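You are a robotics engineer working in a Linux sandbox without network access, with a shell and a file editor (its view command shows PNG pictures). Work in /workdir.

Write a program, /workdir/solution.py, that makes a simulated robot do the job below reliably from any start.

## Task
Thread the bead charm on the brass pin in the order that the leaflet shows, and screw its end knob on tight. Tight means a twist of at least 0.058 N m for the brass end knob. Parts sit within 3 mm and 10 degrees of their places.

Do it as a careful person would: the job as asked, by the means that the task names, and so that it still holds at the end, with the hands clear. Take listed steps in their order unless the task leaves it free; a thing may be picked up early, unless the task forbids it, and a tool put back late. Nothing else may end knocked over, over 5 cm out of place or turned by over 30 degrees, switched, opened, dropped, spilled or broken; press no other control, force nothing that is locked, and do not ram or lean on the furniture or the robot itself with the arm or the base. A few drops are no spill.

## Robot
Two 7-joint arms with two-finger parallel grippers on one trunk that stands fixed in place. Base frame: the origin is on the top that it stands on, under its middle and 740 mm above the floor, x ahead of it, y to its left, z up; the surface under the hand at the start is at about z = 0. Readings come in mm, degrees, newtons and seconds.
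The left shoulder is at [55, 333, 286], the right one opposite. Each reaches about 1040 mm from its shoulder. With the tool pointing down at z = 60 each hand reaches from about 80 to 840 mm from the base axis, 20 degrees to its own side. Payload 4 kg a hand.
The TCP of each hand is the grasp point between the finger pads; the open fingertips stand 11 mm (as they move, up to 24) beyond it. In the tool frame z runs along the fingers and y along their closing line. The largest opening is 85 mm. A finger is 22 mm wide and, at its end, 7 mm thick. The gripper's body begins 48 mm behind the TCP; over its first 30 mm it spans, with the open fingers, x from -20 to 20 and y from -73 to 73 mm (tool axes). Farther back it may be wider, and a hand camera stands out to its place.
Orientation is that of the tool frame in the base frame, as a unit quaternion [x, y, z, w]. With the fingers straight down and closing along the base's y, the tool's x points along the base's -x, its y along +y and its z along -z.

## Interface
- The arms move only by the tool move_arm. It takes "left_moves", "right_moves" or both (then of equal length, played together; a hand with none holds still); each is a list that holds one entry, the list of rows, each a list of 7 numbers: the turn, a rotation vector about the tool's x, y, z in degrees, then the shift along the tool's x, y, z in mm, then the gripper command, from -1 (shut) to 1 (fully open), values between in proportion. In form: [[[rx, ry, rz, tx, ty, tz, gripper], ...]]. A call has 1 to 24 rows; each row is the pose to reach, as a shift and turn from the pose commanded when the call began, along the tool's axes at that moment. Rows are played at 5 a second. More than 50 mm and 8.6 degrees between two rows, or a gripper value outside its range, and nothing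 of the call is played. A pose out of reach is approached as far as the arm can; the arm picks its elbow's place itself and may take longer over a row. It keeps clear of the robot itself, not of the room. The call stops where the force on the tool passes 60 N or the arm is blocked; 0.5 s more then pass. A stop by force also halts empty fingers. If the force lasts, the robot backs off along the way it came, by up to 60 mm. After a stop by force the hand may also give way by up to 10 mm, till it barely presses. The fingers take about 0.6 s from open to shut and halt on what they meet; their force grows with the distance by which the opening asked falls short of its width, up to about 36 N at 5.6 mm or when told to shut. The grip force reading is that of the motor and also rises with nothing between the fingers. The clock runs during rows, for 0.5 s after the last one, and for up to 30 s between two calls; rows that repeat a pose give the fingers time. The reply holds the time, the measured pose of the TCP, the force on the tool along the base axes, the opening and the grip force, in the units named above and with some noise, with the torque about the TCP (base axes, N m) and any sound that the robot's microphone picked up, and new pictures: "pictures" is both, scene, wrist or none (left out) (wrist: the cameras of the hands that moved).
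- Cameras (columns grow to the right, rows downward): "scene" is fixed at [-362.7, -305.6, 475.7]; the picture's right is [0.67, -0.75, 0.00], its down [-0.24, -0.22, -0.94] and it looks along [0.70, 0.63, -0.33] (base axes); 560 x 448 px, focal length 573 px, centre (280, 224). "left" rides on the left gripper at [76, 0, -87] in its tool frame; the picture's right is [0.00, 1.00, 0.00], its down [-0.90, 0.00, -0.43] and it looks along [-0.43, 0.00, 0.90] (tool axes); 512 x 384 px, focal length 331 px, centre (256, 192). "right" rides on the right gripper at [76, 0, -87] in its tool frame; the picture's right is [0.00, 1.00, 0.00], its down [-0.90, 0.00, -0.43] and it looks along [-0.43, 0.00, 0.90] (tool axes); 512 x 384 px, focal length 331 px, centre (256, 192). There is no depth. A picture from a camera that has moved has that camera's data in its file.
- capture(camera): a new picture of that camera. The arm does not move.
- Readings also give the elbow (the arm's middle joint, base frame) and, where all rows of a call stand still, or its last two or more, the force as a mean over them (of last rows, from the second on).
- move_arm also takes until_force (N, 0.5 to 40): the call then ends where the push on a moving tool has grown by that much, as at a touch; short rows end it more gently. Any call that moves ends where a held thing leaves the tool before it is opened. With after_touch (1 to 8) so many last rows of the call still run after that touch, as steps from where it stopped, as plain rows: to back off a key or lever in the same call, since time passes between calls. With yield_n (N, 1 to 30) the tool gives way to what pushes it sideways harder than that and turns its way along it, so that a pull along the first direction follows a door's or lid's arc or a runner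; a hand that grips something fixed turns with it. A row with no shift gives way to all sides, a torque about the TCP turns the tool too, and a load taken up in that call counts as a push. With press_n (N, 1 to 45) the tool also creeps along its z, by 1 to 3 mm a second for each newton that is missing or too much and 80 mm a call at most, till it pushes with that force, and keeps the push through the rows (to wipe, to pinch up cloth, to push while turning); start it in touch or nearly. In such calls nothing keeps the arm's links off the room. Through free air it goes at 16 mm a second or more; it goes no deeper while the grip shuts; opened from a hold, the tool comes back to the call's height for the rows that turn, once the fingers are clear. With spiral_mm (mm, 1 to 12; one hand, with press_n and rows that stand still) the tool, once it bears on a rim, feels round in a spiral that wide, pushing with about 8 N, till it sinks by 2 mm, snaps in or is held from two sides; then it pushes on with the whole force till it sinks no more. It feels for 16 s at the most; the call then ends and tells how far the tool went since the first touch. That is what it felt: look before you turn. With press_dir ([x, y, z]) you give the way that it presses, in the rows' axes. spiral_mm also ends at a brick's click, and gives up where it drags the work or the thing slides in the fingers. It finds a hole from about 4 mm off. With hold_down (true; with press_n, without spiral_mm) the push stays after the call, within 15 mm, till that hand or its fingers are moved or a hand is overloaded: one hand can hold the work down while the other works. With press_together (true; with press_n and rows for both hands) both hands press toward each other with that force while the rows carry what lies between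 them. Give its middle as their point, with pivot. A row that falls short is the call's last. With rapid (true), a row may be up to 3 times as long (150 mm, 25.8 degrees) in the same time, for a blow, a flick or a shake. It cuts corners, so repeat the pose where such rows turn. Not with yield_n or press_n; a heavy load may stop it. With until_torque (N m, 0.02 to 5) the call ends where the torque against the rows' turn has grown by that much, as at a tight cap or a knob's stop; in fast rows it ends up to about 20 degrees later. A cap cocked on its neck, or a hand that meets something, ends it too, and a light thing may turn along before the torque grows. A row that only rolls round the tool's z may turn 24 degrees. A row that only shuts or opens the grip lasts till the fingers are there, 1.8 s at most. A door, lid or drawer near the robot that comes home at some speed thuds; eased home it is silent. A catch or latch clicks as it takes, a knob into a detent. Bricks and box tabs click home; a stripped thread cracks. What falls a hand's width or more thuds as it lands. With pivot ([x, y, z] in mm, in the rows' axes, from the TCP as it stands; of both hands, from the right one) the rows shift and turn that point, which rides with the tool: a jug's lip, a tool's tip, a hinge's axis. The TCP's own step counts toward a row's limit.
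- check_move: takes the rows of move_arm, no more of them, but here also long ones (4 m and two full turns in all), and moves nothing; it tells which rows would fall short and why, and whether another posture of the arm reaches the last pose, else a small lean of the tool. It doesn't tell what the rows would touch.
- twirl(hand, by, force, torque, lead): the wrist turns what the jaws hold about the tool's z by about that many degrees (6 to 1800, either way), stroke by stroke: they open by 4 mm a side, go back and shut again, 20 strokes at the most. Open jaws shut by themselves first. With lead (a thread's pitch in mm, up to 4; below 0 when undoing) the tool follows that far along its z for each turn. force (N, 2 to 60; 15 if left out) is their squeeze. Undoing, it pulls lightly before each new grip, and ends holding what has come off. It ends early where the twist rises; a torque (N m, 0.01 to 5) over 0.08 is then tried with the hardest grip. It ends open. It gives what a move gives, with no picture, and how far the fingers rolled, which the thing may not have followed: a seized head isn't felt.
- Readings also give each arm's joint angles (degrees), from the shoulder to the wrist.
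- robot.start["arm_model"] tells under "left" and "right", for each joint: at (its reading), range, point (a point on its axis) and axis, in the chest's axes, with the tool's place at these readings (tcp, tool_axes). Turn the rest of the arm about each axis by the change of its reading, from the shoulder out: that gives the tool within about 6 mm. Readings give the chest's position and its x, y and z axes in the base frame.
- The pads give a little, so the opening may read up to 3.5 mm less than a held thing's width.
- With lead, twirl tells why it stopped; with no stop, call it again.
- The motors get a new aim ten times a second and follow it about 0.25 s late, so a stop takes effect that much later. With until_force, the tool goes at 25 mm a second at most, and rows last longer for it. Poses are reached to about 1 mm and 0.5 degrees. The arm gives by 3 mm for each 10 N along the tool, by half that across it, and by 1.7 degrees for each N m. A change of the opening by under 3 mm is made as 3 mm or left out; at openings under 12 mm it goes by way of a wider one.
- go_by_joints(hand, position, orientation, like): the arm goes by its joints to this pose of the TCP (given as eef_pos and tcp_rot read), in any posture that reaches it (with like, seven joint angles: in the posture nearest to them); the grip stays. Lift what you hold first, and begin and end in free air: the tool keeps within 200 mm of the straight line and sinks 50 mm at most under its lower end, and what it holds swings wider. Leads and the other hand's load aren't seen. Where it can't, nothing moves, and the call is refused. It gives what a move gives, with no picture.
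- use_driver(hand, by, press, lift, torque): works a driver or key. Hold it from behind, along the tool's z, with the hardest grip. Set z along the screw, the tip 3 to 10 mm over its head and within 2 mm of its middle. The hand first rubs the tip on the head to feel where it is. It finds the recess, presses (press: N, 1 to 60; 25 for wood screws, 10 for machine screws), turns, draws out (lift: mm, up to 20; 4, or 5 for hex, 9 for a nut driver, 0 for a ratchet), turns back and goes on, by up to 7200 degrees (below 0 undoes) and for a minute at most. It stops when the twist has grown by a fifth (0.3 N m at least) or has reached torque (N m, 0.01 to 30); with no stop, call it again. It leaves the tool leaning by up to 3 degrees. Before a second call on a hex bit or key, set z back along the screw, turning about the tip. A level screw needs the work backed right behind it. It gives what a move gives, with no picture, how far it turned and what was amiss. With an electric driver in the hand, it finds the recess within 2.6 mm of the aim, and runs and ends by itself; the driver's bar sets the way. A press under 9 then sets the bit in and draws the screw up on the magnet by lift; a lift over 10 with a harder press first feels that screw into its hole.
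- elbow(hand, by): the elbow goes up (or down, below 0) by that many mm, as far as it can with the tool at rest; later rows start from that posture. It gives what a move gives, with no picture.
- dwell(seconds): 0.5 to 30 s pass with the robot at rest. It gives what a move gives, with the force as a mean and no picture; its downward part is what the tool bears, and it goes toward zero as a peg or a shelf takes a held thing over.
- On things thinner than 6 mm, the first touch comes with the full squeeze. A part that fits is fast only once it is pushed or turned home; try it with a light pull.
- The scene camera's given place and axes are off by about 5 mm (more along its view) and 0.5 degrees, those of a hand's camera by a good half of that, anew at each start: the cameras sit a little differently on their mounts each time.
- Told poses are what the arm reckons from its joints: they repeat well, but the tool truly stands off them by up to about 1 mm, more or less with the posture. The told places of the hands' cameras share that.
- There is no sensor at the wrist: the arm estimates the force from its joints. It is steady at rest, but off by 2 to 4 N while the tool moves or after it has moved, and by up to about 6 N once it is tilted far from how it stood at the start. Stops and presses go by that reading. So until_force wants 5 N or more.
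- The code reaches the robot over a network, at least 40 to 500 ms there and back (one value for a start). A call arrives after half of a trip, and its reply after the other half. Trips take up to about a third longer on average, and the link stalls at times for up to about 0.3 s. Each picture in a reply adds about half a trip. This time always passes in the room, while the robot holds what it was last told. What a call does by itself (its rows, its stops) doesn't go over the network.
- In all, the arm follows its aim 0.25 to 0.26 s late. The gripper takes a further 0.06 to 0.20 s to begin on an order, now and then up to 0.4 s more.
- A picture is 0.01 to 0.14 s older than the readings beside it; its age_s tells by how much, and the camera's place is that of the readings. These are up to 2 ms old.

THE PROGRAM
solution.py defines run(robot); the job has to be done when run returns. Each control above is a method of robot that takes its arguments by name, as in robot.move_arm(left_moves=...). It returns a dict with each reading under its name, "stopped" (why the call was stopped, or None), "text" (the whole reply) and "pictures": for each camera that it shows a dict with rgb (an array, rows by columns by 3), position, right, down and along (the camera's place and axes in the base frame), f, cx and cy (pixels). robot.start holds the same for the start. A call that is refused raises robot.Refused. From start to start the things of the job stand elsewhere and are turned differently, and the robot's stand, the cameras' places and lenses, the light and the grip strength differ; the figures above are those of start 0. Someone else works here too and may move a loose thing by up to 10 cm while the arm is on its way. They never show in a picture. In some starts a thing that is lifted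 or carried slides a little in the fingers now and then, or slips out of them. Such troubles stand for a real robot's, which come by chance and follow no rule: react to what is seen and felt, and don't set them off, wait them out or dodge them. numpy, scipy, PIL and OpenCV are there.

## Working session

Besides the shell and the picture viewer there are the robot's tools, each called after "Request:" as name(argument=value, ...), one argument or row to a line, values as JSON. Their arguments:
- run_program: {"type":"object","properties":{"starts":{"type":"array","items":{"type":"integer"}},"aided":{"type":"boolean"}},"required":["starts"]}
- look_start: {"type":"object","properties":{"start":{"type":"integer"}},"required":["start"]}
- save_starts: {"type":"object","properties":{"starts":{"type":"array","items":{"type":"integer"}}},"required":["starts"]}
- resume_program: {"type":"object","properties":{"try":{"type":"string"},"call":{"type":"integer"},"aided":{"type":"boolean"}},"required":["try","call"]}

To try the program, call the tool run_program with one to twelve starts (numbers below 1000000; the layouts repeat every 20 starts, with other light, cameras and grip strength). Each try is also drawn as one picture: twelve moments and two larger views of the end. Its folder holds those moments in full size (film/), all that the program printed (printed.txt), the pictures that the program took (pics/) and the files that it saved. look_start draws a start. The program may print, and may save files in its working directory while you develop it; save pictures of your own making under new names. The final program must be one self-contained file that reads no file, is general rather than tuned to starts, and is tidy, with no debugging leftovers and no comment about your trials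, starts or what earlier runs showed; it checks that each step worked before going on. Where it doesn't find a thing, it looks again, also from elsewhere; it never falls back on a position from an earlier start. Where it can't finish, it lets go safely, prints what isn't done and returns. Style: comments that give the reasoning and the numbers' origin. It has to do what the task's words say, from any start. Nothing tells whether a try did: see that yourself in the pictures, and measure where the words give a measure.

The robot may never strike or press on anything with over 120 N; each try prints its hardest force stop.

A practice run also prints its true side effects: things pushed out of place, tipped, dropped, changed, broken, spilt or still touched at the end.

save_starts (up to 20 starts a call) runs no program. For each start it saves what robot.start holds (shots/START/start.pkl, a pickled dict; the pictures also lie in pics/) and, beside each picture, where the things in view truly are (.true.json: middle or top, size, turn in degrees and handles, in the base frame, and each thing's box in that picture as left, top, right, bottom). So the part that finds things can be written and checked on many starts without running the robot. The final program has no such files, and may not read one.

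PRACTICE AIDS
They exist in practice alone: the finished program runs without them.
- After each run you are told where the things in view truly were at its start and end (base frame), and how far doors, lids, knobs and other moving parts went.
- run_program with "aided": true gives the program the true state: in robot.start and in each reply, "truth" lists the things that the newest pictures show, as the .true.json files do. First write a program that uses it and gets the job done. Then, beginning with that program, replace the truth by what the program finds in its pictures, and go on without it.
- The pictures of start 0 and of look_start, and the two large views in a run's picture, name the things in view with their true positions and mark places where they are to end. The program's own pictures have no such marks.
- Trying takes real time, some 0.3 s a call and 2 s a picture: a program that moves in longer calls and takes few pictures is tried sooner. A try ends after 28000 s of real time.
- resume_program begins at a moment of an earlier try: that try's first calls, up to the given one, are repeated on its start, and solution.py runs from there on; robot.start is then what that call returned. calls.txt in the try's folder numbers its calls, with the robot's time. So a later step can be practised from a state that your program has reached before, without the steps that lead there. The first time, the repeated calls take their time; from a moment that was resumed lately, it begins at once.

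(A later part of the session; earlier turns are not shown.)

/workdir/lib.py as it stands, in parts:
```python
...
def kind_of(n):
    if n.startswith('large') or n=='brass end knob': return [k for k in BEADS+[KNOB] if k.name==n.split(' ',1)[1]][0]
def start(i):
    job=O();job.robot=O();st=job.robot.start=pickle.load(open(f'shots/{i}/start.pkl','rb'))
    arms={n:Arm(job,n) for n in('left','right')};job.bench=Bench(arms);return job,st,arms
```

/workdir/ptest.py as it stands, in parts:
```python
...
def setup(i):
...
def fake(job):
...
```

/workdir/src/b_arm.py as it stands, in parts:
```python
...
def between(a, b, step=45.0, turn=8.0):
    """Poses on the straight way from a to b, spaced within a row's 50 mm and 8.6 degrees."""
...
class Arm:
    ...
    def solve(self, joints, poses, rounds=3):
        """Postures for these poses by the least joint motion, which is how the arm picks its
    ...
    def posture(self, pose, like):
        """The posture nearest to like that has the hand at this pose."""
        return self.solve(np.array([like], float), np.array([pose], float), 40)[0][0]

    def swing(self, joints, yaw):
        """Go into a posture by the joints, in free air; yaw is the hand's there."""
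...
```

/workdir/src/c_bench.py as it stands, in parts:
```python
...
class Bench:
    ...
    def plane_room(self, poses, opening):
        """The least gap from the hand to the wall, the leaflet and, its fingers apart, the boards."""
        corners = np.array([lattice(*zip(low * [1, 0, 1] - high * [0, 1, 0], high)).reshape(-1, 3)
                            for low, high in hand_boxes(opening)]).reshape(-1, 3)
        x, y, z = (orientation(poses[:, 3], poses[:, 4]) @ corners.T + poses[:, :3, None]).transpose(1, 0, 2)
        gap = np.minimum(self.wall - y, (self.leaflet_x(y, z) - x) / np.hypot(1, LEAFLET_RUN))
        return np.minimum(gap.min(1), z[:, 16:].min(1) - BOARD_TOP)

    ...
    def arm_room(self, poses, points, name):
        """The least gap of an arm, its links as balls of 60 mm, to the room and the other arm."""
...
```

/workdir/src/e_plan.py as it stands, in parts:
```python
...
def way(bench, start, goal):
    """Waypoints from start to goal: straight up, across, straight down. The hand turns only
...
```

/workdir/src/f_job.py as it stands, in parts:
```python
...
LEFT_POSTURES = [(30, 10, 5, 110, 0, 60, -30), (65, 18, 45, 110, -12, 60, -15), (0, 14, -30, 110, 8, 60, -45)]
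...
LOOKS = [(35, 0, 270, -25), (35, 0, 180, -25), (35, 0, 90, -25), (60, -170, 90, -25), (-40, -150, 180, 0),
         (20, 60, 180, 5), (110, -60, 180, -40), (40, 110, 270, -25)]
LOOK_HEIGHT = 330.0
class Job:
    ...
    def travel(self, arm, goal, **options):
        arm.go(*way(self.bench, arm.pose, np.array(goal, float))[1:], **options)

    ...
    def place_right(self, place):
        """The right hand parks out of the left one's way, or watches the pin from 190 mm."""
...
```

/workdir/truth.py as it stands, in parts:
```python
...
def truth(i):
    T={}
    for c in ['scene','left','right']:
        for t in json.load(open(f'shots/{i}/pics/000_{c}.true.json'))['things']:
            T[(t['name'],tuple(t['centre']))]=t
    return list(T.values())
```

```bash
cd /workdir && cat src/e_plan.py src/f_job.py
```

```text
# ----------------------------------------------------------------------------- choosing a grasp

# The left hand threads with its camera on the wall's side, so that the right hand can watch
# from the other side, between the fingers. From there it also has half a turn for the knob.
THREAD_YAW = 270.0
LOOK_GAP = 28.0         # a held part's centre over the tip, so that it does not hide the tip
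PIN_IN_HAND = 58.0      # how far the pin may stand out over a held bead, short of the palm
HOVER = 45.0            # the last look at a part is from this far over the grasp

# offset: the part's centre in the tool frame. upright: the hand's tilt at which its bore is
# vertical. ready: it can go on the pin as it is held, else it is to be set down elsewhere.
Grasp = namedtuple("Grasp", "pose opening offset upright ready")


def holding_at(point, offset, yaw, tilt):
    """The poses at which a part that is held at this offset has its centre at this point."""
    yaw, tilt = np.broadcast_arrays(yaw, tilt)
    tcp = point - (orientation(yaw, tilt) @ offset[..., None])[..., 0]
    return np.concatenate([tcp, yaw[..., None], tilt[..., None]], -1)


def raised(poses, z=TRAVEL):
    poses = np.array(poses, float)
    poses[..., 2] = np.maximum(poses[..., 2], z)
    return poses


def way(bench, start, goal):
    """Waypoints from start to goal: straight up, across, straight down. The hand turns only
    within 130 mm of the pin, where its camera swings clear of the wall and the robot."""
    start, goal = np.broadcast_arrays(start, goal)
    inner = raised([start, goal])
    out = inner[..., :2] - bench.pin
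    inner[..., :2] -= out * (1 - 130 / np.maximum(np.linalg.norm(out, axis=-1, keepdims=True), 130))
    return np.stack([start, raised(start), *inner, raised(goal), goal], -2)


def within_wrist(arm, point, yaws):
    """Of the yaws that are whole turns apart, those that the wrist's last joint allows here."""
    x, y = point[:2] - arm.points[0, :2]
    azimuth = np.degrees(np.arctan2(y, x))
    return azimuth + (yaws - azimuth) % 360 - (360 if arm.name == "right" else 0)


def first_open(arm, ways, joints):
    """The first of these ways that the arm can follow from this posture."""
    for k in range(0, len(ways), 80):
        good = arm.can_follow(ways[k:k + 80], joints)
        if good.any():
            return k + int(good.argmax())
    return None


def choose_grasp(bench, arm, part, start, joints, ready, failed):
    """The best grasp of a part for an arm at this pose and posture, or None.
    failed lists the poses that did not work on it."""
    kind, axis = part.kind, part.axis
    yaws = within_wrist(arm, part.centre, np.degrees(np.arctan2(axis[1], axis[0])) + np.arange(0, 360, 10))
    yaw, tilt = lattice(yaws, np.arange(-50.0, 41, 5)).reshape(-1, 2).T
    level = orientation(yaw, 0)
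    upright = tilt - np.degrees(np.arctan2(level[..., 0] @ axis, axis[2]))
    upright = (upright + 180) % 360 - 180 if kind is KNOB else (upright + 90) % 180 - 90
    skew = np.abs(level[..., 1] @ axis)

    # The pads' lowest corner stays 1.7 mm over the support. The more the hand leans, the
    # nearer to that corner the part has to lie: inset from the pad's side, bite from its end.
    room_below = rest_height(kind, axis) - 1.7
    sin, cos = np.sin(np.radians(np.abs(tilt))), np.cos(np.radians(tilt))
    inset = np.maximum(room_below / (sin + cos), 11 - 0.4 * np.abs(tilt))
    bite = (room_below - inset * sin) / cos
    offset = np.c_[np.sign(tilt) * (11 - inset), 0 * bite, FINGERTIP - bite]
    poses = holding_at(part.centre, offset, yaw, tilt)
    opening = 2 * (kind.radius if axis[2] == 1 else max(kind.radius, kind.height / 2)) + 9

    room = bench.hand_room(poses, opening, kind.name)
    cost = np.abs(tilt) / 10 + 0.7 * np.maximum(7 - room, 0) + np.abs(yaw - start[3]) / 250
    for pose in failed:
        cost += 5 * (np.abs((yaw - pose[3] + 90) % 180 - 90) < 25) * (np.abs(tilt - pose[4]) < 15)
    if not ready:
        cost += np.abs(upright - np.clip(upright, -45, 35)) / 3 + 40 * skew
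        fits = room > 0.5
    elif kind is KNOB:      # the wrist can only twirl it about the tool's own axis
        fits = (room > 0.5) & (tilt == 0) & (axis[2] == 1)
    else:                   # a bore that leans by over 50 degrees is not seen well enough
        fits = (room > 0.5) & (upright >= -5) & (upright <= 36) & (skew < 0.03) & (axis[2] > 0.64)
    order = [k for k in np.argsort(cost) if fits[k]][:400]
    if not order:
        return None

    ways = way(bench, start, poses[order])
    if ready:
        low = np.append(bench.pin, max(PIN_TOP - PIN_IN_HAND, bench.stack + kind.height / 2))
        at_pin = holding_at(low, offset[order], THREAD_YAW, upright[order])
        ways = np.concatenate([ways, way(bench, poses[order], at_pin)], 1)
        if kind is KNOB:
            ways = np.concatenate([ways, at_pin[:, None] - [0, 0, 0, 180, 0]], 1)
    k = first_open(arm, ways, joints)
    if k is None:
        return None
    k = order[k]
    return Grasp(poses[k], opening, offset[k], upright[k], ready)


def choose_release(bench, arm, part, grasp):
    """The pose at which to set a held part down on a free spot, as upright as may be."""
    spot = np.append(bench.free_spot(part.kind.name), 0)
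    yaws = within_wrist(arm, spot, np.arange(0.0, 360, 10))
    best = np.clip(grasp.upright, -50, 40)
    yaw, tilt = lattice(yaws, best - np.sign(best) * np.arange(0, 21, 5)).reshape(-1, 2).T
    # The part hangs 1 mm over the bench, or as much more as the pads' lower corner needs.
    lean, angle = np.radians(tilt - grasp.upright), np.radians(tilt)
    hang = [rest_height(part.kind, np.array([np.sin(a), 0, np.cos(a)])) + 1 for a in lean]
    corner = ((11 - np.sign(tilt) * grasp.offset[0]) * np.abs(np.sin(angle))
              + (FINGERTIP - grasp.offset[2]) * np.cos(angle) + 1.5)
    poses = holding_at(spot + np.maximum(hang, corner)[:, None] * UP, grasp.offset, yaw, tilt)
    room = bench.hand_room(poses, grasp.opening, part.kind.name)
    cost = np.abs(tilt - best) + np.maximum(10 - room, 0) + np.abs(yaw - arm.pose[3]) / 100
    poses = poses[[k for k in np.argsort(cost) if room[k] > 0.5]]
    k = first_open(arm, way(bench, arm.pose, poses), arm.joints)
    return None if k is None else poses[k]


# ----------------------------------------------------------------------------- the job

PITCH = 0.7             # the knob's thread (M4); it takes about six turns
STROKE = 176.0          # the turn of one stroke, within what the wrist's last joint allows
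# The twists that end the running down and the tightening. The task asks for 0.058 N m, and
# the pads hold the knob up to about 0.12 N m.
SNUG, TIGHT = 0.07, 0.09

# Postures to start a search for joint angles from: the elbow near the middle, then to each side.
LEFT_POSTURES = [(30, 10, 5, 110, 0, 60, -30), (65, 18, 45, 110, -12, 60, -15), (0, 14, -30, 110, 8, 60, -45)]
RIGHT_POSTURES = [(-40, 15, 0, 100, 0, 65, 0), (-75, 22, -40, 100, 15, 65, 0), (-5, 22, 40, 100, -15, 65, 0)]
LEFT_ALOFT = np.array([0.0, -30, 0, 60, 0, 60, 0])      # leaning back, to make room for the right arm
RIGHT_WATCHING = (10, 57, -12, 125, 80, -65, 5)         # the hand nearly level, its camera on top

# Looks from above: x and y from the pin, yaw, tilt. At a tilt of -25 the camera looks straight
# down. The first three cover the job's place; the others are for a part that has strayed.
LOOKS = [(35, 0, 270, -25), (35, 0, 180, -25), (35, 0, 90, -25), (60, -170, 90, -25), (-40, -150, 180, 0),
         (20, 60, 180, 5), (110, -60, 180, -40), (40, 110, 270, -25)]
LOOK_HEIGHT = 330.0


class Job:
    def __init__(self, robot):
        self.robot = robot
        self.left, self.right = Arm(self, "left"), Arm(self, "right")
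        self.bench = Bench({"left": self.left, "right": self.right})
        self.order, self.done = None, []    # the kinds to put on the pin; those that are on it
        self.held = None                    # arm, part and grasp while a part is in a hand
        self.right_at = None                # "park", "watch", or None when it is elsewhere
        self.tip = None                     # the pin's tip as last seen

    def call(self, name, **arguments):
        try:
            reply = getattr(self.robot, name)(**arguments)
        except self.robot.Refused as refusal:
            raise Retry(f"{name} was refused: {refusal}") from None
        trace(self, name, arguments, reply)  #DEBUG
        if "left_eef_pos" in reply:
            self.left.read(reply)
            self.right.read(reply)
        return reply

    # ------------------------------------------------------------------------- getting about

    def travel(self, arm, goal, **options):
        arm.go(*way(self.bench, arm.pose, np.array(goal, float))[1:], **options)

    def homes(self, arm):
        """Poses and postures from which an arm may start out for a part."""
        x, y = self.bench.pin
        pose = np.array([x + 20, y - 20, 310, 180, 0] if arm is self.left else [340, y - 260, 330, -135, 0], float)
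        return [(pose, arm.posture(pose, like)) for like in (LEFT_POSTURES if arm is self.left else RIGHT_POSTURES)]

    def change_posture(self, arm, joints, yaw):
        """A swing by the joints may sag by 50 mm, so it starts well over the pin."""
        if self.bench.pin is not None and arm.tcp[2] < 280:
            arm.go(*way(self.bench, arm.pose, arm.pose)[1:3])
        arm.go(raised(arm.pose, 290))
        arm.swing(joints, yaw)

    def place_right(self, place):
        """The right hand parks out of the left one's way, or watches the pin from 190 mm."""
        if self.right_at == place:
            return
        x, y = (320, 180) if self.bench.pin is None else self.bench.pin
        park = np.array([380, y - 440, 330, -78, -45], float)
        watch = holding_at(np.array([x + 10, y - 190, 240.0]), np.array([76, 0, -87.0]), -78.0, -80.0)
        last, self.right_at = self.right_at, None
        if last is None:
            self.change_posture(self.right, self.right.posture(park, RIGHT_WATCHING), park[3])
        # It goes out and in by a point from which it passes over whatever stands on the bench.
        self.right.go(*[watch + [20, -70, 70, 0, 0]] * (place == "watch" or last == "watch"),
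                      watch if place == "watch" else park)
        self.right_at = place

    def left_to_work(self):
        """The right hand parked, and the left one down from aloft if it has been there."""
        self.place_right("park")
        if self.left.tcp[2] > 500:
            pose, joints = self.homes(self.left)[0]
            self.left.swing(joints, pose[3])

    # ------------------------------------------------------------------------- looking

    def look_from(self, look):
        """A view from above by the left hand, or None where it cannot get there."""
        pose = np.array([*(self.bench.pin + look[:2]), LOOK_HEIGHT, *look[2:]])
        if self.bench.leaflet is not None:
            if not self.left.can_follow(way(self.bench, self.left.pose, pose)[None], self.left.joints)[0]:
                return None
        self.travel(self.left, pose, opening=85)
        return self.left.view()

    def survey(self):
        """Find the pin, the room round it and the parts, and read the leaflet."""
        bench, left = self.bench, self.left
        for arm in (left, self.right):
            shift = camera_shift(View(self.robot.start["pictures"][arm.name], arm))
            shift = camera_shift(arm.view()) if shift is None else shift
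            arm.camera_shift = np.zeros(3) if shift is None else shift
        self.place_right("park")
        first = np.array([340, 230, LOOK_HEIGHT, 180, -25.0])
        self.change_posture(left, left.posture(first, LEFT_POSTURES[0]), first[3])
        for dx, dy in ((0, 0), (-90, 0), (90, 0), (0, -200)):
            left.go(first + [dx, dy, 0, 0, 0])
            bench.pin = find_holder([left.view()])
            if bench.pin is not None:
                break
        else:
            raise GiveUp("the pin's holder is not to be seen")

        views = [self.look_from(look) for look in LOOKS[:3]]
        for look in LOOKS[3:] + [None]:
            wall, leaflet = find_wall(views, bench.pin), find_leaflet(views, bench.pin)
            if wall and leaflet:
                break
            if look is None:
                raise GiveUp("the wall or the leaflet is not to be seen")
            views.append(self.look_from(look))
        bench.wall, bench.leaflet = wall, leaflet

        # Map once as told, to learn how the camera is turned, and then again with that known.
        for last in (False, True):
            holder = find_holder(views)
            bench.pin = bench.pin if holder is None else holder
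            bench.set_boards(find_boards(views))
            sightings = [find_parts(view, bench) for view in views]
            if not last:
                left.camera_turn = camera_turn(views, sightings)
                for view in views:
                    view.turn(left.camera_turn)
        bench.leaflet = find_leaflet(views, bench.pin) or leaflet
        for part in sorted((p for seen in sightings for p in seen.values()), key=lambda p: p.score):
            bench.parts[part.kind.name] = part
        self.tip = np.append(bench.pin, PIN_TOP)
        note("survey", bench.pin, bench.wall, bench.leaflet, np.degrees(left.camera_turn), len(bench.boards), len(bench.foreign), bench.parts.values())  #DEBUG

        # The order counts once two views agree on it; closer looks follow if need be.
        readings = [read_leaflet(view, bench) for view in views]
        foot = bench.leaflet[0] - bench.pin[0]
        for dy in (50, -40, 110, -120, None):
            agreed = [order for order in readings if order and readings.count(order) > 1]
            if agreed:
                self.order = [*max(agreed, key=agreed.count), KNOB]
                return
            view = dy is not None and self.look_from((foot - 110, dy, 180, -40))
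            readings += [read_leaflet(view, bench)] if view else []
        raise GiveUp("the leaflet cannot be read")

    def take_note(self, view, wanted=None):
        """Enter the loose parts that a view shows clearly, and the wanted one even if faintly."""
        for name, part in find_parts(view, self.bench).items():
            known = self.bench.parts.get(name)
            if part.kind not in self.done and (part.score > CLEAR or part.kind is wanted):
                if known is None or np.linalg.norm(known.centre - part.centre) > 7:
                    self.bench.parts[name] = part

    def search(self, kind, ruled_out):
        """Look for a part from one place after another; a faint likeness is the last resort."""
        self.left_to_work()
        faint = []
        for view in filter(None, map(self.look_from, LOOKS)):
            self.take_note(view, kind)
            part = self.bench.parts.pop(kind.name, None)
            if part and all(np.linalg.norm(part.centre - spot) > 10 for spot in ruled_out):
                faint.append(part)
                if part.score > CLEAR:
                    break
        if not faint:
            raise Retry("it is not to be seen")
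        self.bench.parts[kind.name] = max(faint, key=lambda p: p.score)

    def look_closely(self, arm, part):
        """The part's exact place and lie, from just over it; None if it is not there."""
        view = arm.view()
        seen = judged(view, lie_of(view, fit(view, part.kind, part.centre, part.axis[None], 7, bore=True)))
        note("close", [seen], mismatch(colour_of(view, seen), part.kind.colour))  #DEBUG
        del self.bench.parts[part.kind.name]
        self.take_note(view)
        if seen.score < FAINT + 0.08:
            return None
        height = self.bench.support(part.centre) + rest_height(part.kind, seen.axis)
        seen = self.bench.parts[part.kind.name] = seen._replace(centre=view.level(seen.centre, height))
        return seen

    # ------------------------------------------------------------------------- picking up

    def prepare(self, part, failed):
        """Choose arm and grasp, and bring the arms into the postures for it. Best is a grasp
        by the left hand that is fit for the pin; else either hand has to move the part first."""
        bench = self.bench
        if self.right_at is None and self.left.tcp[2] > 500:
            grasp = choose_grasp(bench, self.right, part, self.right.pose, self.right.joints, False, failed)
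            if grasp:
                return self.right, grasp
        self.left_to_work()
        for arm, ready in ((self.left, True), (self.left, False), (self.right, False)):
            starts = [(arm.pose, arm.joints)]
            if arm is self.right:
                self.change_posture(self.left, LEFT_ALOFT, 180.0)
                starts = []
            for k, (pose, joints) in enumerate(starts + self.homes(arm)):
                grasp = choose_grasp(bench, arm, part, pose, joints, ready, failed)
                if grasp and k >= len(starts):
                    self.right_at = self.right_at if arm is self.left else None
                    self.change_posture(arm, joints, pose[3])
                    grasp = choose_grasp(bench, arm, part, arm.pose, arm.joints, ready, failed)
                if grasp:
                    return arm, grasp
        raise Retry("neither hand can get at it")

    def pick(self, kind, failed, ruled_out):
        """Take a part from the bench. It is looked at from just over it, since it may have
        been moved, and the grasp is chosen anew until what is seen agrees with the plan."""
        bench, best = self.bench, None
        for _ in range(6):
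            if kind.name not in bench.parts:
                self.search(kind, ruled_out)
            part = bench.parts[kind.name]
            arm, grasp = self.prepare(part, failed)
            note("grasp", arm.name, grasp)  #DEBUG
            self.travel(arm, grasp.pose + [0, 0, HOVER, 0, 0], opening=grasp.opening)
            seen = self.look_closely(arm, part)
            if seen is None:
                ruled_out += [part.centre] * (part.score < CLEAR)
                best = None
                continue
            # Of several looks at a part that has not moved, the best one tells its lie.
            if best and np.linalg.norm(best.centre - seen.centre) < 4 and best.score > seen.score - 0.03:
                seen = bench.parts[kind.name] = seen._replace(axis=best.axis, score=best.score)
            best = seen
            pose = grasp.pose + np.append(seen.centre - part.centre, [0, 0])
            if seen.axis @ part.axis > 0.997 and bench.hand_room(pose[None], grasp.opening, kind.name)[0] > 0:
                break
        else:
            raise Retry("it does not stay in view")

        failed.append(pose)
        arm.go(pose + [0, 0, 30, 0, 0])
        arm.move(pose, step=5, until_force=10)
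        if arm.tcp[2] > pose[2] + 2.5:
            raise Retry("the fingers met something on the way down")
        arm.move(pose, opening=0, wait=3)
        del bench.parts[kind.name]
        self.held = arm, seen, grasp._replace(pose=pose)
        self.check_hold()
        self.carry(pose + [0, 0, HOVER, 0, 0], step=20)
        failed.pop()

    def has_hold(self):
        """The pads give, so the opening reads up to 3.5 mm under the width of what they hold."""
        arm, part, _ = self.held
        return 2 * part.kind.radius - 4.5 < arm.width < max(2 * part.kind.radius, part.kind.height) + 3.5

    def check_hold(self):
        if not self.has_hold():
            raise Retry(f"it is not in the fingers, which are {self.held[0].width} mm apart")

    def carry(self, *poses, **options):
        self.held[0].go(*poses, **options)
        self.check_hold()

    def set_down(self):
        """Put the held part on a free spot, or else back where it was."""
        arm, part, grasp = self.held
        if arm is self.left:
            self.place_right("park")
        pose = choose_release(self.bench, arm, part, grasp)
        pose = grasp.pose + [0, 0, 1, 0, 0] if pose is None else pose
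        note("release", pose)  #DEBUG
        self.carry(*way(self.bench, arm.pose, pose + [0, 0, 20, 0, 0])[1:])
        arm.move(pose, step=4, until_force=7)
        centre = arm.tcp + arm.frame @ grasp.offset
        arm.move(arm.pose, opening=grasp.opening + 4, wait=3)
        self.held = None
        arm.go(arm.pose + [0, 0, HOVER, 0, 0], step=20)
        centre[2] = self.bench.support(centre) + part.kind.height / 2
        self.bench.parts[part.kind.name] = Part(part.kind, centre, UP, CLEAR)

    # ------------------------------------------------------------------------- at the pin

    def aim(self):
        """Hold the part just over the pin and see both with both cameras. Returns the pose
        that puts its underside on the tip; the cameras' own errors drop out of that."""
        left, (_, part, grasp) = self.left, self.held
        over = holding_at(self.tip + LOOK_GAP * UP, grasp.offset, THREAD_YAW, grasp.upright)
        for rise in (0, 5, 10):
            self.carry(over + [0, 0, rise, 0, 0])
            self.place_right("watch")
            own, side = left.view(), self.right.view()
            guess = left.tcp + left.frame @ grasp.offset
            parts = [fit(view, part.kind, guess, UP[None], 7) for view in (own, side)]
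            tips = [find_tip(view, self.tip) for view in (own, side)]
            note("aim", guess, parts, tips)  #DEBUG
            if any(tip is None for tip in tips) or min(p.score for p in parts) < 0.35:
                continue
            centre, tip = meet(own, parts[0].centre, side, parts[1].centre), meet(own, tips[0], side, tips[1])
            # Both cameras see the offset along the closing line, so they have to agree on that.
            along = [(p.centre - t)[0] for p, t in zip(parts, tips)]
            note("met", centre, tip, along, left.frame.T @ (centre - left.tcp), grasp.offset)  #DEBUG
            if abs(along[0] - along[1]) < 1.5 and abs(tip[2] - PIN_TOP) < 5:
                self.tip = tip
                self.held = left, part, grasp._replace(offset=left.frame.T @ (centre - left.tcp))
                shift = tip + part.kind.height / 2 * UP - centre
                return np.array([*(left.tcp + shift), THREAD_YAW, grasp.upright])
        raise Retry("it cannot be lined up with the pin")

    def feed(self, depth, enough):
        """Lower the held part over the pin's tip by depth, or till it meets something. If that
        is short of enough it sits on the tip: lift it and aim again."""
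        left, (_, part, grasp) = self.left, self.held
        over = holding_at(self.tip + LOOK_GAP * UP, grasp.offset, THREAD_YAW, grasp.upright)
        self.carry(*way(self.bench, left.pose, over)[1:])
        for _ in range(3):
            touch = self.aim()
            # The arm lands within about 1 mm; a second try at the same pose halves that.
            for _ in range(3):
                self.carry(touch + [0, 0, 4, 0, 0], step=10)
                if np.linalg.norm(left.tcp[:2] - touch[:2]) < 0.4:
                    break
            left.move(touch - [0, 0, depth, 0, 0], step=2, until_force=6)
            note("fed", touch, left.pose, touch[2] - left.tcp[2])  #DEBUG
            self.check_hold()
            if touch[2] - left.tcp[2] >= enough:
                return touch
        self.carry(touch + [0, 0, 20, 0, 0])
        raise Retry("it does not go over the pin's tip")

    def thread(self):
        """Put the held bead over the pin, take it as far down as the hand can, and let go."""
        left, kind = self.left, self.held[1].kind
        touch = self.feed(12, 7)
        low = max(PIN_TOP - PIN_IN_HAND, self.bench.stack + kind.height / 2 + 3)
        depth = PIN_TOP + kind.height / 2 - low
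        left.move(touch - [0, 0, depth, 0, 0], step=5, until_force=7)
        self.let_go()

    def screw(self):
        """Set the held knob on the pin's thread and turn it down till it is tight."""
        left = self.left
        # The tip goes about 2.7 mm into the knob before the threads meet.
        self.feed(6, 1.5)
        start, turned = left.pose, 0.0
        start[3:] = THREAD_YAW, 0
        self.held = None
        for torque, most in ((SNUG, 8 * 360), (TIGHT, 9 * 360)):
            while True:
                reply = self.call("twirl", hand="left", by=STROKE, force=30, torque=torque, lead=PITCH)
                turned += reply["fingers rolled"]
                left.yaw -= reply["fingers rolled"]
                # Each stroke starts from the same pose, lower by the thread's lead; left to
                # itself the wrist would run into its stop and swing the elbow into the wall.
                left.go(start - [0, 0, PITCH * min(turned / 360, 6.5), 0, 0], opening=26)
                if reply["stopped"] or turned > most:
                    break
            if "twist" not in (reply["stopped"] or ""):
                raise Retry(f"it does not tighten: {reply['stopped']}")
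        self.let_go()

    def let_go(self):
        """Open the left hand and take it straight up."""
        self.left.move(self.left.pose, opening=36, wait=3)
        self.held = None
        self.left.go(raised(self.left.pose))

    def is_on_pin(self, kind):
        """Whether the side view shows this part in its place on the pin."""
        self.place_right("watch")
        view = self.right.view()
        z = CHARM_TOP - KNOB.height / 2 if kind is KNOB else self.bench.stack + kind.height / 2
        place = np.array([*self.tip[:2], z + self.tip[2] - PIN_TOP])
        seen = fit(view, kind, place, UP[None], 5)
        note("on pin", place, [seen], colour_of(view, seen), mismatch(colour_of(view, seen), kind.colour))  #DEBUG
        return seen.score > 0.4

    # ------------------------------------------------------------------------- the whole

    def recover(self):
        """After a failed attempt: hands empty and up, so that the next one starts clean."""
        if self.held and self.has_hold():
            self.held[0].go(raised(self.held[0].pose))
            self.set_down()
        self.held = None
        for arm in (self.left, self.right):
            if arm.tcp[2] < TRAVEL - 5 and not (arm is self.right and self.right_at):
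                arm.move(arm.pose, opening=max(arm.width, 30), wait=2)
                arm.go(raised(arm.pose))

    def mount(self, kind):
        """Get one part onto the pin, in as many attempts as is reasonable."""
        failed, ruled_out = [], []
        for _ in range(10):
            at_pin = False
            try:
                self.recover()
                self.pick(kind, failed, ruled_out)
                if not self.held[2].ready:
                    self.set_down()
                    continue
                at_pin = True
                self.screw() if kind is KNOB else self.thread()
            except Retry as trouble:
                print(f"{kind.name}: {trouble}")
                # A bead that left the fingers over the pin may well have gone down it.
                if kind is KNOB or not at_pin or self.has_hold():
                    continue
                self.let_go()
            if self.is_on_pin(kind):
                return
        raise GiveUp(f"the {kind.name} could not be put on")

    def work(self):
        self.survey()
        print("The leaflet shows:", ", ".join(kind.name for kind in self.order))
        for kind in self.order:
            self.mount(kind)
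            self.done.append(kind)
            self.bench.stack += kind.height
            print(f"The {kind.name} is on.")


def run(robot):
    job = Job(robot)
    try:
        job.work()
    except (GiveUp, Retry) as trouble:
        undone = [kind.name for kind in job.order if kind not in job.done] if job.order else ["everything"]
        print(f"Stopped: {trouble}. Not done: {', '.join(undone)}.")
    try:
        job.recover()
        job.place_right("park")
    except Retry as trouble:
        print(f"The hands could not be cleared: {trouble}.")
    dump()  #DEBUG
```

```bash
cd /workdir && cat build.py debug.py lib.py ptest.py vtest.py mont.py; cat /tmp/p1.txt | head -120; nproc
```

```text
import glob,sys
s=''.join(open(f).read().rstrip('\n')+'\n\n\n' for f in sorted(glob.glob('/workdir/src/[a-z]_*.py'))).rstrip('\n')+'\n'
if 'final' in sys.argv: s=''.join(l for l in s.splitlines(True) if '#DEBUG' not in l)
else:
    s+=open('/workdir/debug.py').read()
    for f in sys.argv[1:]: s+=open(f).read()
open('/workdir/solution.py','w').write(s);compile(s,'s','exec');print(len(s.splitlines()),'lines')


import pickle as _pickle, time as _time
np.set_printoptions(precision=2, suppress=True, linewidth=250)
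_LOG = []; _LAST = {}
def _fmt(a):
    if isinstance(a, Part): return f"<{a.kind.name.split()[0]} {np.round(a.centre,1)} {'' if a.axis[2]==1 else np.round(a.axis,2)} s={a.score:.2f}>"
    if isinstance(a, Grasp): return f"<{np.round(a.pose,1)} off {np.round(a.offset,1)} up {a.upright:.0f} {a.ready}>"
    if isinstance(a, (float, np.floating)): return f"{a:.2f}"
    if isinstance(a, np.ndarray): return str(np.round(a, 2))
    if isinstance(a, (list, tuple, type({}.values()))): return '[' + ' '.join(_fmt(x) for x in a) + ']'
    return str(a)
def note(*a):
    print(f"  [{_LAST.get('clock',0):.0f}]", *map(_fmt, a)); _LOG.append(('note', a[0], ' '.join(map(_fmt, a))))
    if a[0] in ('close', 'met', 'on pin') and 'truth' in _LAST and 'kind' in _LAST:
        print('      truth', [(t['centre'], t.get('tilt')) for t in _LAST['truth'] if t['name'].endswith(_LAST['kind'])])
    for x in a:
        if isinstance(x, list) and x and isinstance(x[0], Part): _LAST['kind'] = x[0].kind.name
def trace(job, name, arguments, reply):
    for k in ('clock', 'truth'):
        if k in reply: _LAST[k] = reply[k]
    odd = [l for l in reply['text'].split('\n') if l.startswith(('heard', 'stopped', 'the ', 'hardest', 'fingers rolled')) or 'short' in l]
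    if odd: print(f"  [{reply.get('clock',0):.0f}] {name}:", ' | '.join(o[:150] for o in odd), reply.get('left_eef_pos'), reply.get('left_width'))
    if name == 'go_by_joints': print('   swing', np.round(arguments['like']), reply[arguments['hand'] + '_joint angles'], reply['clock'])
    if name == 'capture':
        arm = job.bench.arms[arguments['camera']]; p = dict(reply['pictures'][arm.name]); p['rgb'] = cv2.imencode('.png', p['rgb'])[1]
        _LOG.append(('view', arm.name, p, dict(tcp=arm.tcp, frame=arm.frame, width=arm.width, camera_shift=arm.camera_shift, camera_turn=arm.camera_turn, joints=arm.joints), reply.get('truth'), _LAST.get('clock')))
def dump():
    _pickle.dump(_LOG, open('log.pkl', 'wb')); print('cpu', _time.process_time())
import pickle,sys,time,glob,json,os
exec(''.join(open(f).read() for f in sorted(glob.glob('/workdir/src/[a-z]_*.py'))))
exec(open('/workdir/debug.py').read())
from truth import truth
np.set_printoptions(precision=1,suppress=True,linewidth=200)
class O:pass
def kind_of(n):
    if n.startswith('large') or n=='brass end knob': return [k for k in BEADS+[KNOB] if k.name==n.split(' ',1)[1]][0]
def start(i):
    job=O();job.robot=O();st=job.robot.start=pickle.load(open(f'shots/{i}/start.pkl','rb'))
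    arms={n:Arm(job,n) for n in('left','right')};job.bench=Bench(arms);return job,st,arms
from lib import *
def setup(i):
    r=O();r.start=pickle.load(open(f'shots/{i}/start.pkl','rb'));job=Job(r);b=job.bench;T=truth(i)
    b.pin=np.array([t for t in T if t['name']=='brass bead pin'][0]['centre'][:2]);b.wall=b.pin[1]+259
    lf=[t for t in T if t['name']=='leaflet'];b.leaflet=(lf[0]['centre'][0]-93 if lf else b.pin[0]+195,0)
    b.set_boards([(tuple(t['centre'][:2]),(104,160),t['yaw']) for t in T if t['name']=='bead board']+[((b.pin[0]+20,b.pin[1]-372),(230,160),0)])
    for t in T:
        k=kind_of(t['name'])
        if k:
            a=UP if t.get('tilt',0) not in range(20,160) else np.array([.6,.13,.79]);b.parts[k.name]=Part(k,np.array(t['centre']),unit(a),1)
    return job
def setq(a,q,yaw):
    a.joints=np.array(q,float);t,f,_,_=a.forward(a.joints[None]);a.tcp,a.frame,a.yaw=t[0],f[0],yaw
def fake(job):
    def call(name,**k):
        if name=='go_by_joints':
            a=job.bench.arms[k['hand']];setq(a,k['like'],a.yaw);job.log.append('S'+k['hand'][0]);return {'stopped':None}
        if name=='move_arm':
            a=job.left if 'left_moves' in k else job.right;p0,F=a.tcp.copy(),a.frame.copy();y=a.yaw
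            for r in k[a.name+'_moves'][0]:
                a.tcp=p0+F@np.array(r[3:6]);a.frame=F@Rotation.from_rotvec(r[:3],degrees=True).as_matrix();P=a.pose
                q,pts,sh=a.solve(a.joints[None],P[None]);a.joints=q[0]
                if sh[0]>3 or (a.joints<a.limits[:,0]).any() or (a.joints>a.limits[:,1]).any(): job.log.append(f'!{a.name}{np.round(P)}{np.round(a.joints)}')
            return {'stopped':None}
    job.call=call;job.log=[]
if __name__=='__main__':
  for i in map(int,sys.argv[1:]):
    t0=time.time();job=setup(i);b=job.bench;fake(job);L=job.left;L.view=lambda:1
    pin=b.pin;b.pin=None;job.place_right('park');b.pin=pin
    first=np.array([340,230,330,180,-25.]);L.swing(L.posture(first,LEFT_POSTURES[0]),180)
    job.log=[''.join(str(job.look_from(l) or 0) for l in LOOKS[:3])]
    for kind in BEADS[:7]+[KNOB]:
        job.log.append('| '+kind.name[:3])
        if kind.name not in b.parts:continue
        for n in range(3):
            part=b.parts[kind.name]
            try:arm,g=job.prepare(part,[])
            except Retry:job.log.append('XXXXX '+str(part.centre));break
            job.log.append(f"{arm.name[0]}{g.pose[4]:.0f}/r{min(9,b.hand_room(g.pose[None],g.opening,kind.name)[0]):.0f}"+('' if g.ready else '*'))
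            job.travel(arm,g.pose);job.held=arm,part,g;arm.width=2*kind.radius;del b.parts[kind.name]
            if g.ready:
                job.travel(L,holding_at(np.append(b.pin,190),g.offset,270,g.upright));job.place_right('watch');L.go(raised(L.pose));break
            job.set_down()
        b.stack+=kind.height
    job.left_to_work();job.log.append(''.join(str(job.look_from(l) or 0) for l in LOOKS))
    print(i,' '.join(job.log)[:420],f'{time.time()-t0:.0f}s',flush=True)
from lib import *
E=[]
for i in range(20):
    t0=time.time();job,st,arms=start(i);b=job.bench;T=truth(i)
    offs={n:camera_offset(View(st['pictures'][n],a),a) for n,a in arms.items()}
    V=[View(st['pictures'][n],a,offs[n]) for n,a in arms.items()]
    pin=np.array([t for t in T if t['name']=='brass bead pin'][0]['centre'][:2])
    h=find_holder(V);b.pin=pin
    w=find_wall(V,pin);lf=find_leaflet(V,pin);b.wall=w or pin[1]+257;b.leaflet=lf
    for r in find_boards(V):b.add_board(*r)
    tl=[t['centre'][0]-96 for t in T if t['name']=='leaflet']
    rd=[read_leaflet(v,b) for v in V] if lf else []
    print(i,'holder',None if h is None else h-pin,'wall',w and w-pin[1],'leaf',lf and np.round(lf,2).tolist(),tl,'boards',len(b.boards),len(b.pegs)//8,len(b.foreign),[r and ''.join(k.name[:2] for k in r) for r in rd])
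    if not lf:continue
    P={kind_of(t['name']).name:np.array(t['centre']) for t in T if kind_of(t['name'])}
    for v,n in zip(V,arms):
        F=find_parts(v,b,BEADS+[KNOB]);s=''
        for k,p in P.items():
            vis=v.look(p+np.c_[ring(8)*10,np.zeros(8)])[1].all()
            if k in F:
                e=F[k].centre-p
                if np.linalg.norm(e)>4:s+=f' BAD {k} {e} {F[k].score:.2f} vis={vis}'
                else:E.append([*e,F[k].score,k=='china bead'])
            elif vis:s+=f' MISS {k}'
        s+=''.join(f' EXTRA {k} {F[k].centre} {F[k].score:.2f}' for k in F if k not in P)
        if s:print('    ',n,s)
E=np.array(E);np.set_printoptions(precision=2);print(len(E),E.mean(0),E.std(0),np.sort(E[E[:,4]==0,3])[:10],np.sort(E[E[:,4]==1,3])[:10],time.time()-t0)
import sys, cv2, numpy as np
def mont(files,out,cols,scale=1):
    ims=[cv2.imread(f) if isinstance(f,str) else f for f in files]
    h=max(i.shape[0] for i in ims); w=max(i.shape[1] for i in ims)
    rows=(len(ims)+cols-1)//cols
    M=np.zeros((rows*h,cols*w,3),np.uint8)
    for k,i in enumerate(ims):
        M[k//cols*h:k//cols*h+i.shape[0],k%cols*w:k%cols*w+i.shape[1]]=i
    if scale!=1: M=cv2.resize(M,None,fx=scale,fy=scale,interpolation=cv2.INTER_CUBIC if scale>1 else cv2.INTER_AREA)
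    cv2.imwrite(out,M)
if __name__=='__main__':
    mont(sys.argv[4:],sys.argv[1],int(sys.argv[2]),float(sys.argv[3]))
def crop(f,x,y,r=40,s=6):
    im=cv2.imread(f) if isinstance(f,str) else f
    im=cv2.copyMakeBorder(im,r,r,r,r,cv2.BORDER_CONSTANT)
    x=int(round(x));y=int(round(y))
    return cv2.resize(im[y:y+2*r,x:x+2*r],None,fx=s,fy=s,interpolation=cv2.INTER_CUBIC)
def bright(im,g=0.6): return (255*(im/255.)**g).astype(np.uint8)
0 000 | tur Sl l5/r9 | chi l20/r7 | aga l0/r9 | wal Sl Sr r-15/r6* r0/r9* r0/r9* | jad r5/r7* r0/r9* r0/r9* | amb r0/r9* r0/r9* r0/r9* | obs r-20/r8* r0/r9* r0/r9* | end r0/r9* r0/r9* r0/r9* Sr Sl 10011111 17s
1 110 | tur l0/r7 | chi l20/r7 | aga l0/r9 | wal l10/r7 | jad l0/r9 | amb l30/r9 | obs Sl XXXXX [300. 297.   7.] | end Sl l0/r9 10011111 10s
2 110 | tur Sl Sr r-40/r6* r-10/r9* r-10/r9* | chi r0/r9* r0/r9* r0/r9* | aga r0/r9* r0/r9* r0/r9* | wal r0/r9* r0/r9* r0/r9* | jad r-15/r9* r0/r9* r0/r9* | amb r-10/r9* r-10/r9* r-10/r9* | obs r-30/r5* !right[ 286.  165.  107. -110.  -30.][ 52.  34. -16. 116.  83.   5. -74.] !right[ 286.  165.   49. -110.  -30.][ 78.  41.  20. 118.  60. -17. -59.] !right[ 286.  165.  112. -110.  -30.][ 49.  34. -20. 116.  76.   7. -67 20s
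3 110 | tur l0/r8 | chi l0/r9 | aga l0/r9 | wal l25/r9 | jad l0/r9 | amb l30/r7 | obs l0/r9 | end l15/r9* l0/r9 11001111 7s
4 000 | tur Sl l0/r8 | chi l0/r9 | aga l35/r4* l0/r8 | wal l0/r9 | jad l15/r1* l0/r9 | amb Sl l20/r1 | obs l0/r8 | end l0/r9 10001101 8s
5 110 | tur l5/r9 | chi l20/r7 | aga l-5/r6 | wal l20/r9 | jad Sl XXXXX [229. 622.  10.] | amb Sl l25/r9 | obs l0/r9 | end Sl XXXXX [324. 427.  16.] Sl 11011111 9s
6 110 | tur Sl l35/r1 | chi Sl l25/r1 | aga l25/r9 | wal l25/r9 | jad l0/r8 | amb l0/r9 | obs l30/r2 | end l0/r9 10000000 9s
7 000 | tur Sl l0/r8 | chi l0/r9 | aga l25/r9 | wal l20/r7 | jad l0/r9 | amb l0/r7 | obs l20/r6 | end l0/r9 10001111 7s
8 110 | tur l0/r9 | chi l10/r4 | aga l0/r9 | wal l0/r8 | jad l5/r9 !left[363. 276. 225. 270.   2.][ 113.   -8.  100.  119.    8.   56. -107.] | amb l0/r9 | obs Sl l20/r9 | end l0/r9 11001111 5s
9 000 | tur Sl l10/r5 | chi l0/r9 | aga l20/r9 | wal l0/r7 | jad l0/r9 | amb l0/r9 | obs l0/r8 | end l0/r9 10001111 5s
2
```

View /workdir/start0/pics/000_scene.png

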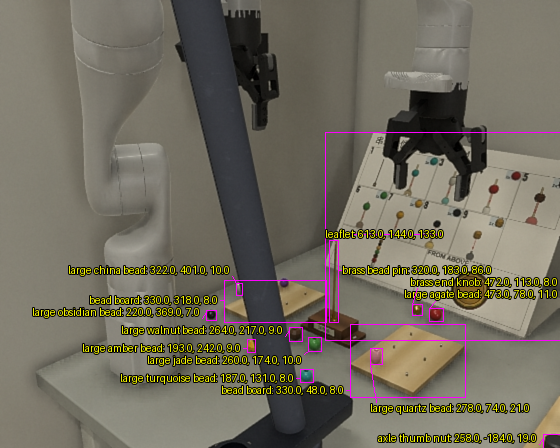

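```bash
cd /workdir && cat truth.py; python3 -c "
from lib import *
for i in range(20):
    T=truth(i);pin=np.array([t for t in T if t['name']=='brass bead pin'][0]['centre'][:2])
    print(i,pin.round(),' '.join(f\"{kind_of(t['name']).name[:3]}({t['centre'][0]:.0f},{t['centre'][1]:.0f},{t['centre'][2]:.0f})\" for t in T if kind_of(t['name'])))
job,st,arms=start(0)
for a in arms.values(): print(a.limits.T, a.points, a.axes, a.at)
"
```

```text
import json,pickle,numpy as np
def truth(i):
    T={}
    for c in ['scene','left','right']:
        for t in json.load(open(f'shots/{i}/pics/000_{c}.true.json'))['things']:
            T[(t['name'],tuple(t['centre']))]=t
    return list(T.values())
0 [320. 183.] tur(187,131,8) chi(322,401,10) aga(473,78,11) wal(264,217,9) jad(260,174,10) amb(193,242,9) obs(220,369,7) end(472,113,8) qua(278,74,21) gla(278,292,21)
1 [320. 233.] tur(278,126,19) chi(315,451,10) aga(476,147,11) wal(333,405,21) jad(414,184,10) amb(230,234,9) obs(300,297,7) end(433,113,8) gla(278,342,21) ame(382,394,19) qua(217,61,21)
2 [320. 233.] tur(276,244,8) chi(450,200,10) aga(194,55,11) wal(404,212,9) jad(314,371,21) amb(345,346,9) obs(287,169,7) end(434,376,8) qua(278,124,21) gla(204,388,21)
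3 [320. 233.] tur(326,62,19) chi(375,341,21) aga(202,104,11) wal(258,436,9) jad(465,162,10) amb(365,239,9) obs(467,325,7) end(195,200,8) qua(288,103,21)
4 [270. 183.] tur(222,-30,8) chi(397,195,10) aga(266,414,11) wal(335,205,9) jad(295,243,10) amb(292,123,9) obs(407,349,7) end(237,-71,8) ame(291,347,19) gla(205,269,21) qua(201,87,21)
5 [320. 383.] tur(212,161,8) chi(395,599,10) aga(272,437,11) wal(206,256,9) jad(229,622,10) amb(194,336,9) obs(436,253,18) end(324,427,16)
6 [270. 283.] tur(186,305,8) chi(242,354,10) aga(175,431,11) wal(323,497,9) jad(342,233,10) amb(401,113,9) obs(305,244,7) end(429,292,8) qua(228,174,21) ame(332,444,19)
7 [320. 183.] tur(339,-23,8) chi(444,178,10) aga(186,264,11) wal(227,319,9) jad(222,72,10) amb(466,69,9) obs(368,218,7) end(194,-24,8) qua(301,82,21) gla(278,292,21)
8 [320. 283.] tur(409,267,8) chi(268,483,21) aga(437,130,11) wal(471,313,9) jad(461,260,10) amb(230,103,9) obs(207,368,7) end(456,389,8) ame(380,467,19) gla(271,426,21)
9 [320. 183.] tur(332,113,8) chi(441,188,10) aga(357,397,11) wal(458,50,9) jad(216,121,10) amb(449,253,9) obs(378,123,7) end(402,211,8) gla(278,292,21) ame(382,344,19) qua(278,74,21)
10 [320. 183.] tur(213,135,8) chi(297,249,10) aga(429,114,11) wal(420,239,9) jad(382,413,10) amb(327,-54,9) obs(470,124,7) end(358,165,8) gla(278,292,21) ame(382,344,19) qua(278,74,21)
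11 [320. 183.] tur(296,-28,8) chi(371,428,10) aga(405,225,11) wal(477,231,9) jad(195,322,10) amb(433,159,9) obs(308,327,7) end(219,-53,8) qua(278,74,21)
12 [320. 183.] tur(374,143,8) chi(447,61,10) aga(461,319,11) wal(370,-31,9) jad(258,135,10) amb(224,-18,9) obs(476,220,7) end(237,221,8) qua(278,74,21) gla(278,292,21) ame(382,344,19)
13 [320. 233.] tur(210,184,8) chi(461,82,10) aga(461,262,11) wal(243,258,9) jad(399,372,21) amb(296,5,9) obs(386,176,7) end(458,143,8) gla(305,374,21) ame(409,426,19) qua(278,124,21)
14 [320. 183.] tur(185,64,8) chi(271,422,10) aga(438,54,11) wal(458,298,9) jad(160,346,10) amb(358,-69,9) obs(360,215,7) end(270,24,19) ame(315,335,19) gla(205,297,21) qua(266,64,21)
15 [320. 183.] tur(258,148,8) chi(184,301,10) aga(222,312,11) wal(206,23,9) jad(458,304,10) amb(214,93,9) obs(303,70,7) end(449,258,8) qua(316,34,21) gla(278,292,21)
16 [270. 233.] tur(348,240,8) chi(431,172,10) aga(429,116,11) wal(198,397,20) jad(140,126,10) amb(318,-19,9) obs(392,408,7) end(158,27,8) qua(242,115,21) ame(261,404,19)
17 [320. 383.] tur(215,251,8) chi(458,390,10) aga(410,341,11) wal(225,549,9) jad(344,620,10) amb(406,419,9) obs(363,323,7) end(261,440,8) ame(382,544,19)
18 [320. 183.] tur(185,273,8) chi(224,376,10) aga(225,27,11) wal(443,157,9) jad(242,150,10) amb(227,-20,9) obs(345,404,7) end(179,146,8) qua(278,74,21) ame(346,336,19)
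19 [320. 183.] tur(426,109,8) chi(467,200,10) aga(324,-12,22) wal(220,281,9) jad(209,113,10) amb(263,144,9) obs(200,361,7) end(374,219,8) gla(278,292,21) ame(382,344,19) qua(230,33,21)
[[-175. -126. -175.    2. -175. -117. -175.]
 [ 175.  126.  175.  145.  175.  117.  175.]] [[ 60.  329.9 157.5]
 [ 55.3 332.5 285.8]
 [ -0.5 243.  468. ]
 [-47.5 145.2 648.4]
 [134.2 247.3 654.9]
 [225.  301.7 659.2]
 [224.6 301.1 491.7]] [[ 0.   0.  -1. ]
 [-0.9  0.5  0. ]
 [-0.2 -0.4  0.9]
 [-0.5  0.8  0.3]
 [ 0.9  0.5  0. ]
 [-0.5  0.9 -0. ]
 [-0.  -0.  -1. ]] [ -61.5  -30.   -33.5  113.3  -16.1   92.5 -148.8]
[[-175. -126. -175.    2. -175. -117. -175.]
 [ 175.  126.  175.  145.  175.  117.  175.]] [[  60.  -330.1  157.5]
 [  64.2 -333.5  285.8]
 [ 131.  -261.1  471.8]
 [ 187.8 -180.6  657.8]
 [ 308.2  -20.3  600.5]
 [ 371.8   59.2  571.3]
 [ 371.7   59.6  403.9]] [[ 0.   0.   1. ]
 [-0.8  0.6  0. ]
 [-0.3 -0.4 -0.9]
 [-0.8  0.6  0. ]
 [-0.6 -0.7  0.3]
 [-0.8  0.6  0. ]
 [-0.  -0.   1. ]] [ 51.   27.9  -0.2  78.1   0.1  74.  128.7]
```

```bash
cd /workdir && cat > why.py <<'EOF'
from ptest import *
def why(arm,wy,joints,verbose=False):
    b=arm.job.bench;joints=joints[None].copy();last=wy[None,0]
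    spare = np.array([12, 10, 12, 2.5, 12, 8, 15]);out=[]
    for k in range(1,len(wy)):
        for poses in between(last,wy[None,k],60,15):
            joints,points,short=arm.solve(joints,poses)
            bad=[f'J{j+1}' for j in range(7) if not arm.limits[j,0]+spare[j]<joints[0,j]<arm.limits[j,1]-spare[j]]
            if short[0]>3:bad.append('short')
            r=b.arm_room(poses,points,arm.name)[0]
            if r<=0:bad.append(f'room{r:.0f} plane{b.plane_room(poses,24)[0]:.0f} elbow_y{points[0,3,1]:.0f}/{b.wall:.0f}')
            if bad or verbose:out.append(f'{k} {poses[0].round()} {joints[0].round()} {bad}')
        last=wy[None,k]
    return out
if __name__=='__main__':
  for i in map(int,sys.argv[1:]):
    job=setup(i);b=job.bench;fake(job);L=job.left;L.view=lambda:1
    pin=b.pin;b.pin=None;job.place_right('park');b.pin=pin
    print('right',job.right.joints,job.right.pose)
    first=np.array([340,230,330,180,-25.]);L.swing(L.posture(first,LEFT_POSTURES[0]),180)
    print(i,L.joints)
    for look in LOOKS[:4]:
        pose = np.array([*(b.pin + look[:2]), LOOK_HEIGHT, *look[2:]])
        print(look,*why(L,way(b,L.pose,pose),L.joints)[:3],sep='\n   ')
        job.travel(L,pose)
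EOF
python3 why.py 0 1 5
```

```text
right [-15.4  15.4   7.9 101.6 142.7 -93.  -46.2] [ 380. -260.  330.  -78.  -45.]
0 [ 34.5 -17.3   0.8 121.5  16.8  55.8 -40.7]
(35, 0, 270, -25)
   1 [340. 230. 330. 180. -25.] [ 35. -17.   1. 121.  17.  56. -41.] ['room-28 plane138 elbow_y405/442']
   2 [340. 230. 330. 180. -25.] [ 35. -17.   1. 121.  17.  56. -41.] ['room-28 plane138 elbow_y405/442']
   3 [342. 222. 330. 195. -25.] [ 30. -13.  -9. 118.  21.  61. -62.] ['room-3 plane146 elbow_y380/442']
(35, 0, 180, -25)
(35, 0, 90, -25)
   3 [355. 183. 330. 167. -25.] [ 30. -13.  -4. 119.  10.  51. -25.] ['room-6 plane169 elbow_y383/442']
   3 [355. 183. 330. 154. -25.] [ 34. -15.   5. 120.   3.  50.  -4.] ['room-16 plane135 elbow_y393/442']
   3 [355. 183. 330. 141. -25.] [ 39. -15.  15. 120.  -3.  50.  17.] ['room-23 plane107 elbow_y400/442']
(60, -170, 90, -25)
right [-15.4  15.4   7.9 101.6 142.7 -93.  -46.2] [ 380. -260.  330.  -78.  -45.]
1 [ 34.5 -17.4   0.8 121.5  16.8  55.8 -40.8]
(35, 0, 270, -25)
(35, 0, 180, -25)
(35, 0, 90, -25)
   3 [355. 233. 330. 141. -25.] [ 45. -19.  28. 121.  -0.  53.  22.] ['room-3 plane107 elbow_y430/492']
   3 [355. 233. 330. 129. -25.] [ 52. -19.  38. 119.  -4.  56.  40.] ['room-10 plane87 elbow_y437/492']
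   3 [355. 233. 330. 116. -25.] [ 60. -17.  49. 117.  -8.  60.  57.] ['room-11 plane76 elbow_y438/492']
(60, -170, 90, -25)
right [-15.4  15.4   7.9 101.6 142.7 -93.  -46.2] [ 380. -260.  330.  -78.  -45.]
5 [ 34.5 -17.3   0.7 121.5  16.8  55.8 -40.8]
(35, 0, 270, -25)
(35, 0, 180, -25)
(35, 0, 90, -25)
   3 [355. 383. 330. 103. -25.] [ 80. -41.  71. 106.  15.  78.  65.] ['room-20 plane74 elbow_y597/642']
   3 [355. 383. 330.  90. -25.] [ 88. -44.  73. 102.  18.  84.  72.] ['room-40 plane81 elbow_y617/642']
   4 [355. 383. 330.  90. -25.] [ 88. -44.  73. 102.  18.  84.  72.] ['room-40 plane81 elbow_y617/642']
(60, -170, 90, -25)
   1 [355. 383. 330.  90. -25.] [ 88. -45.  72. 102.  19.  85.  71.] ['room-46 plane81 elbow_y623/642']
   2 [355. 383. 330.  90. -25.] [ 88. -45.  72. 102.  19.  85.  71.] ['room-46 plane81 elbow_y623/642']
   3 [358. 342. 330.  90. -25.] [ 91. -42.  72. 105.  17.  81.  67.] ['room-31 plane122 elbow_y608/642']
```

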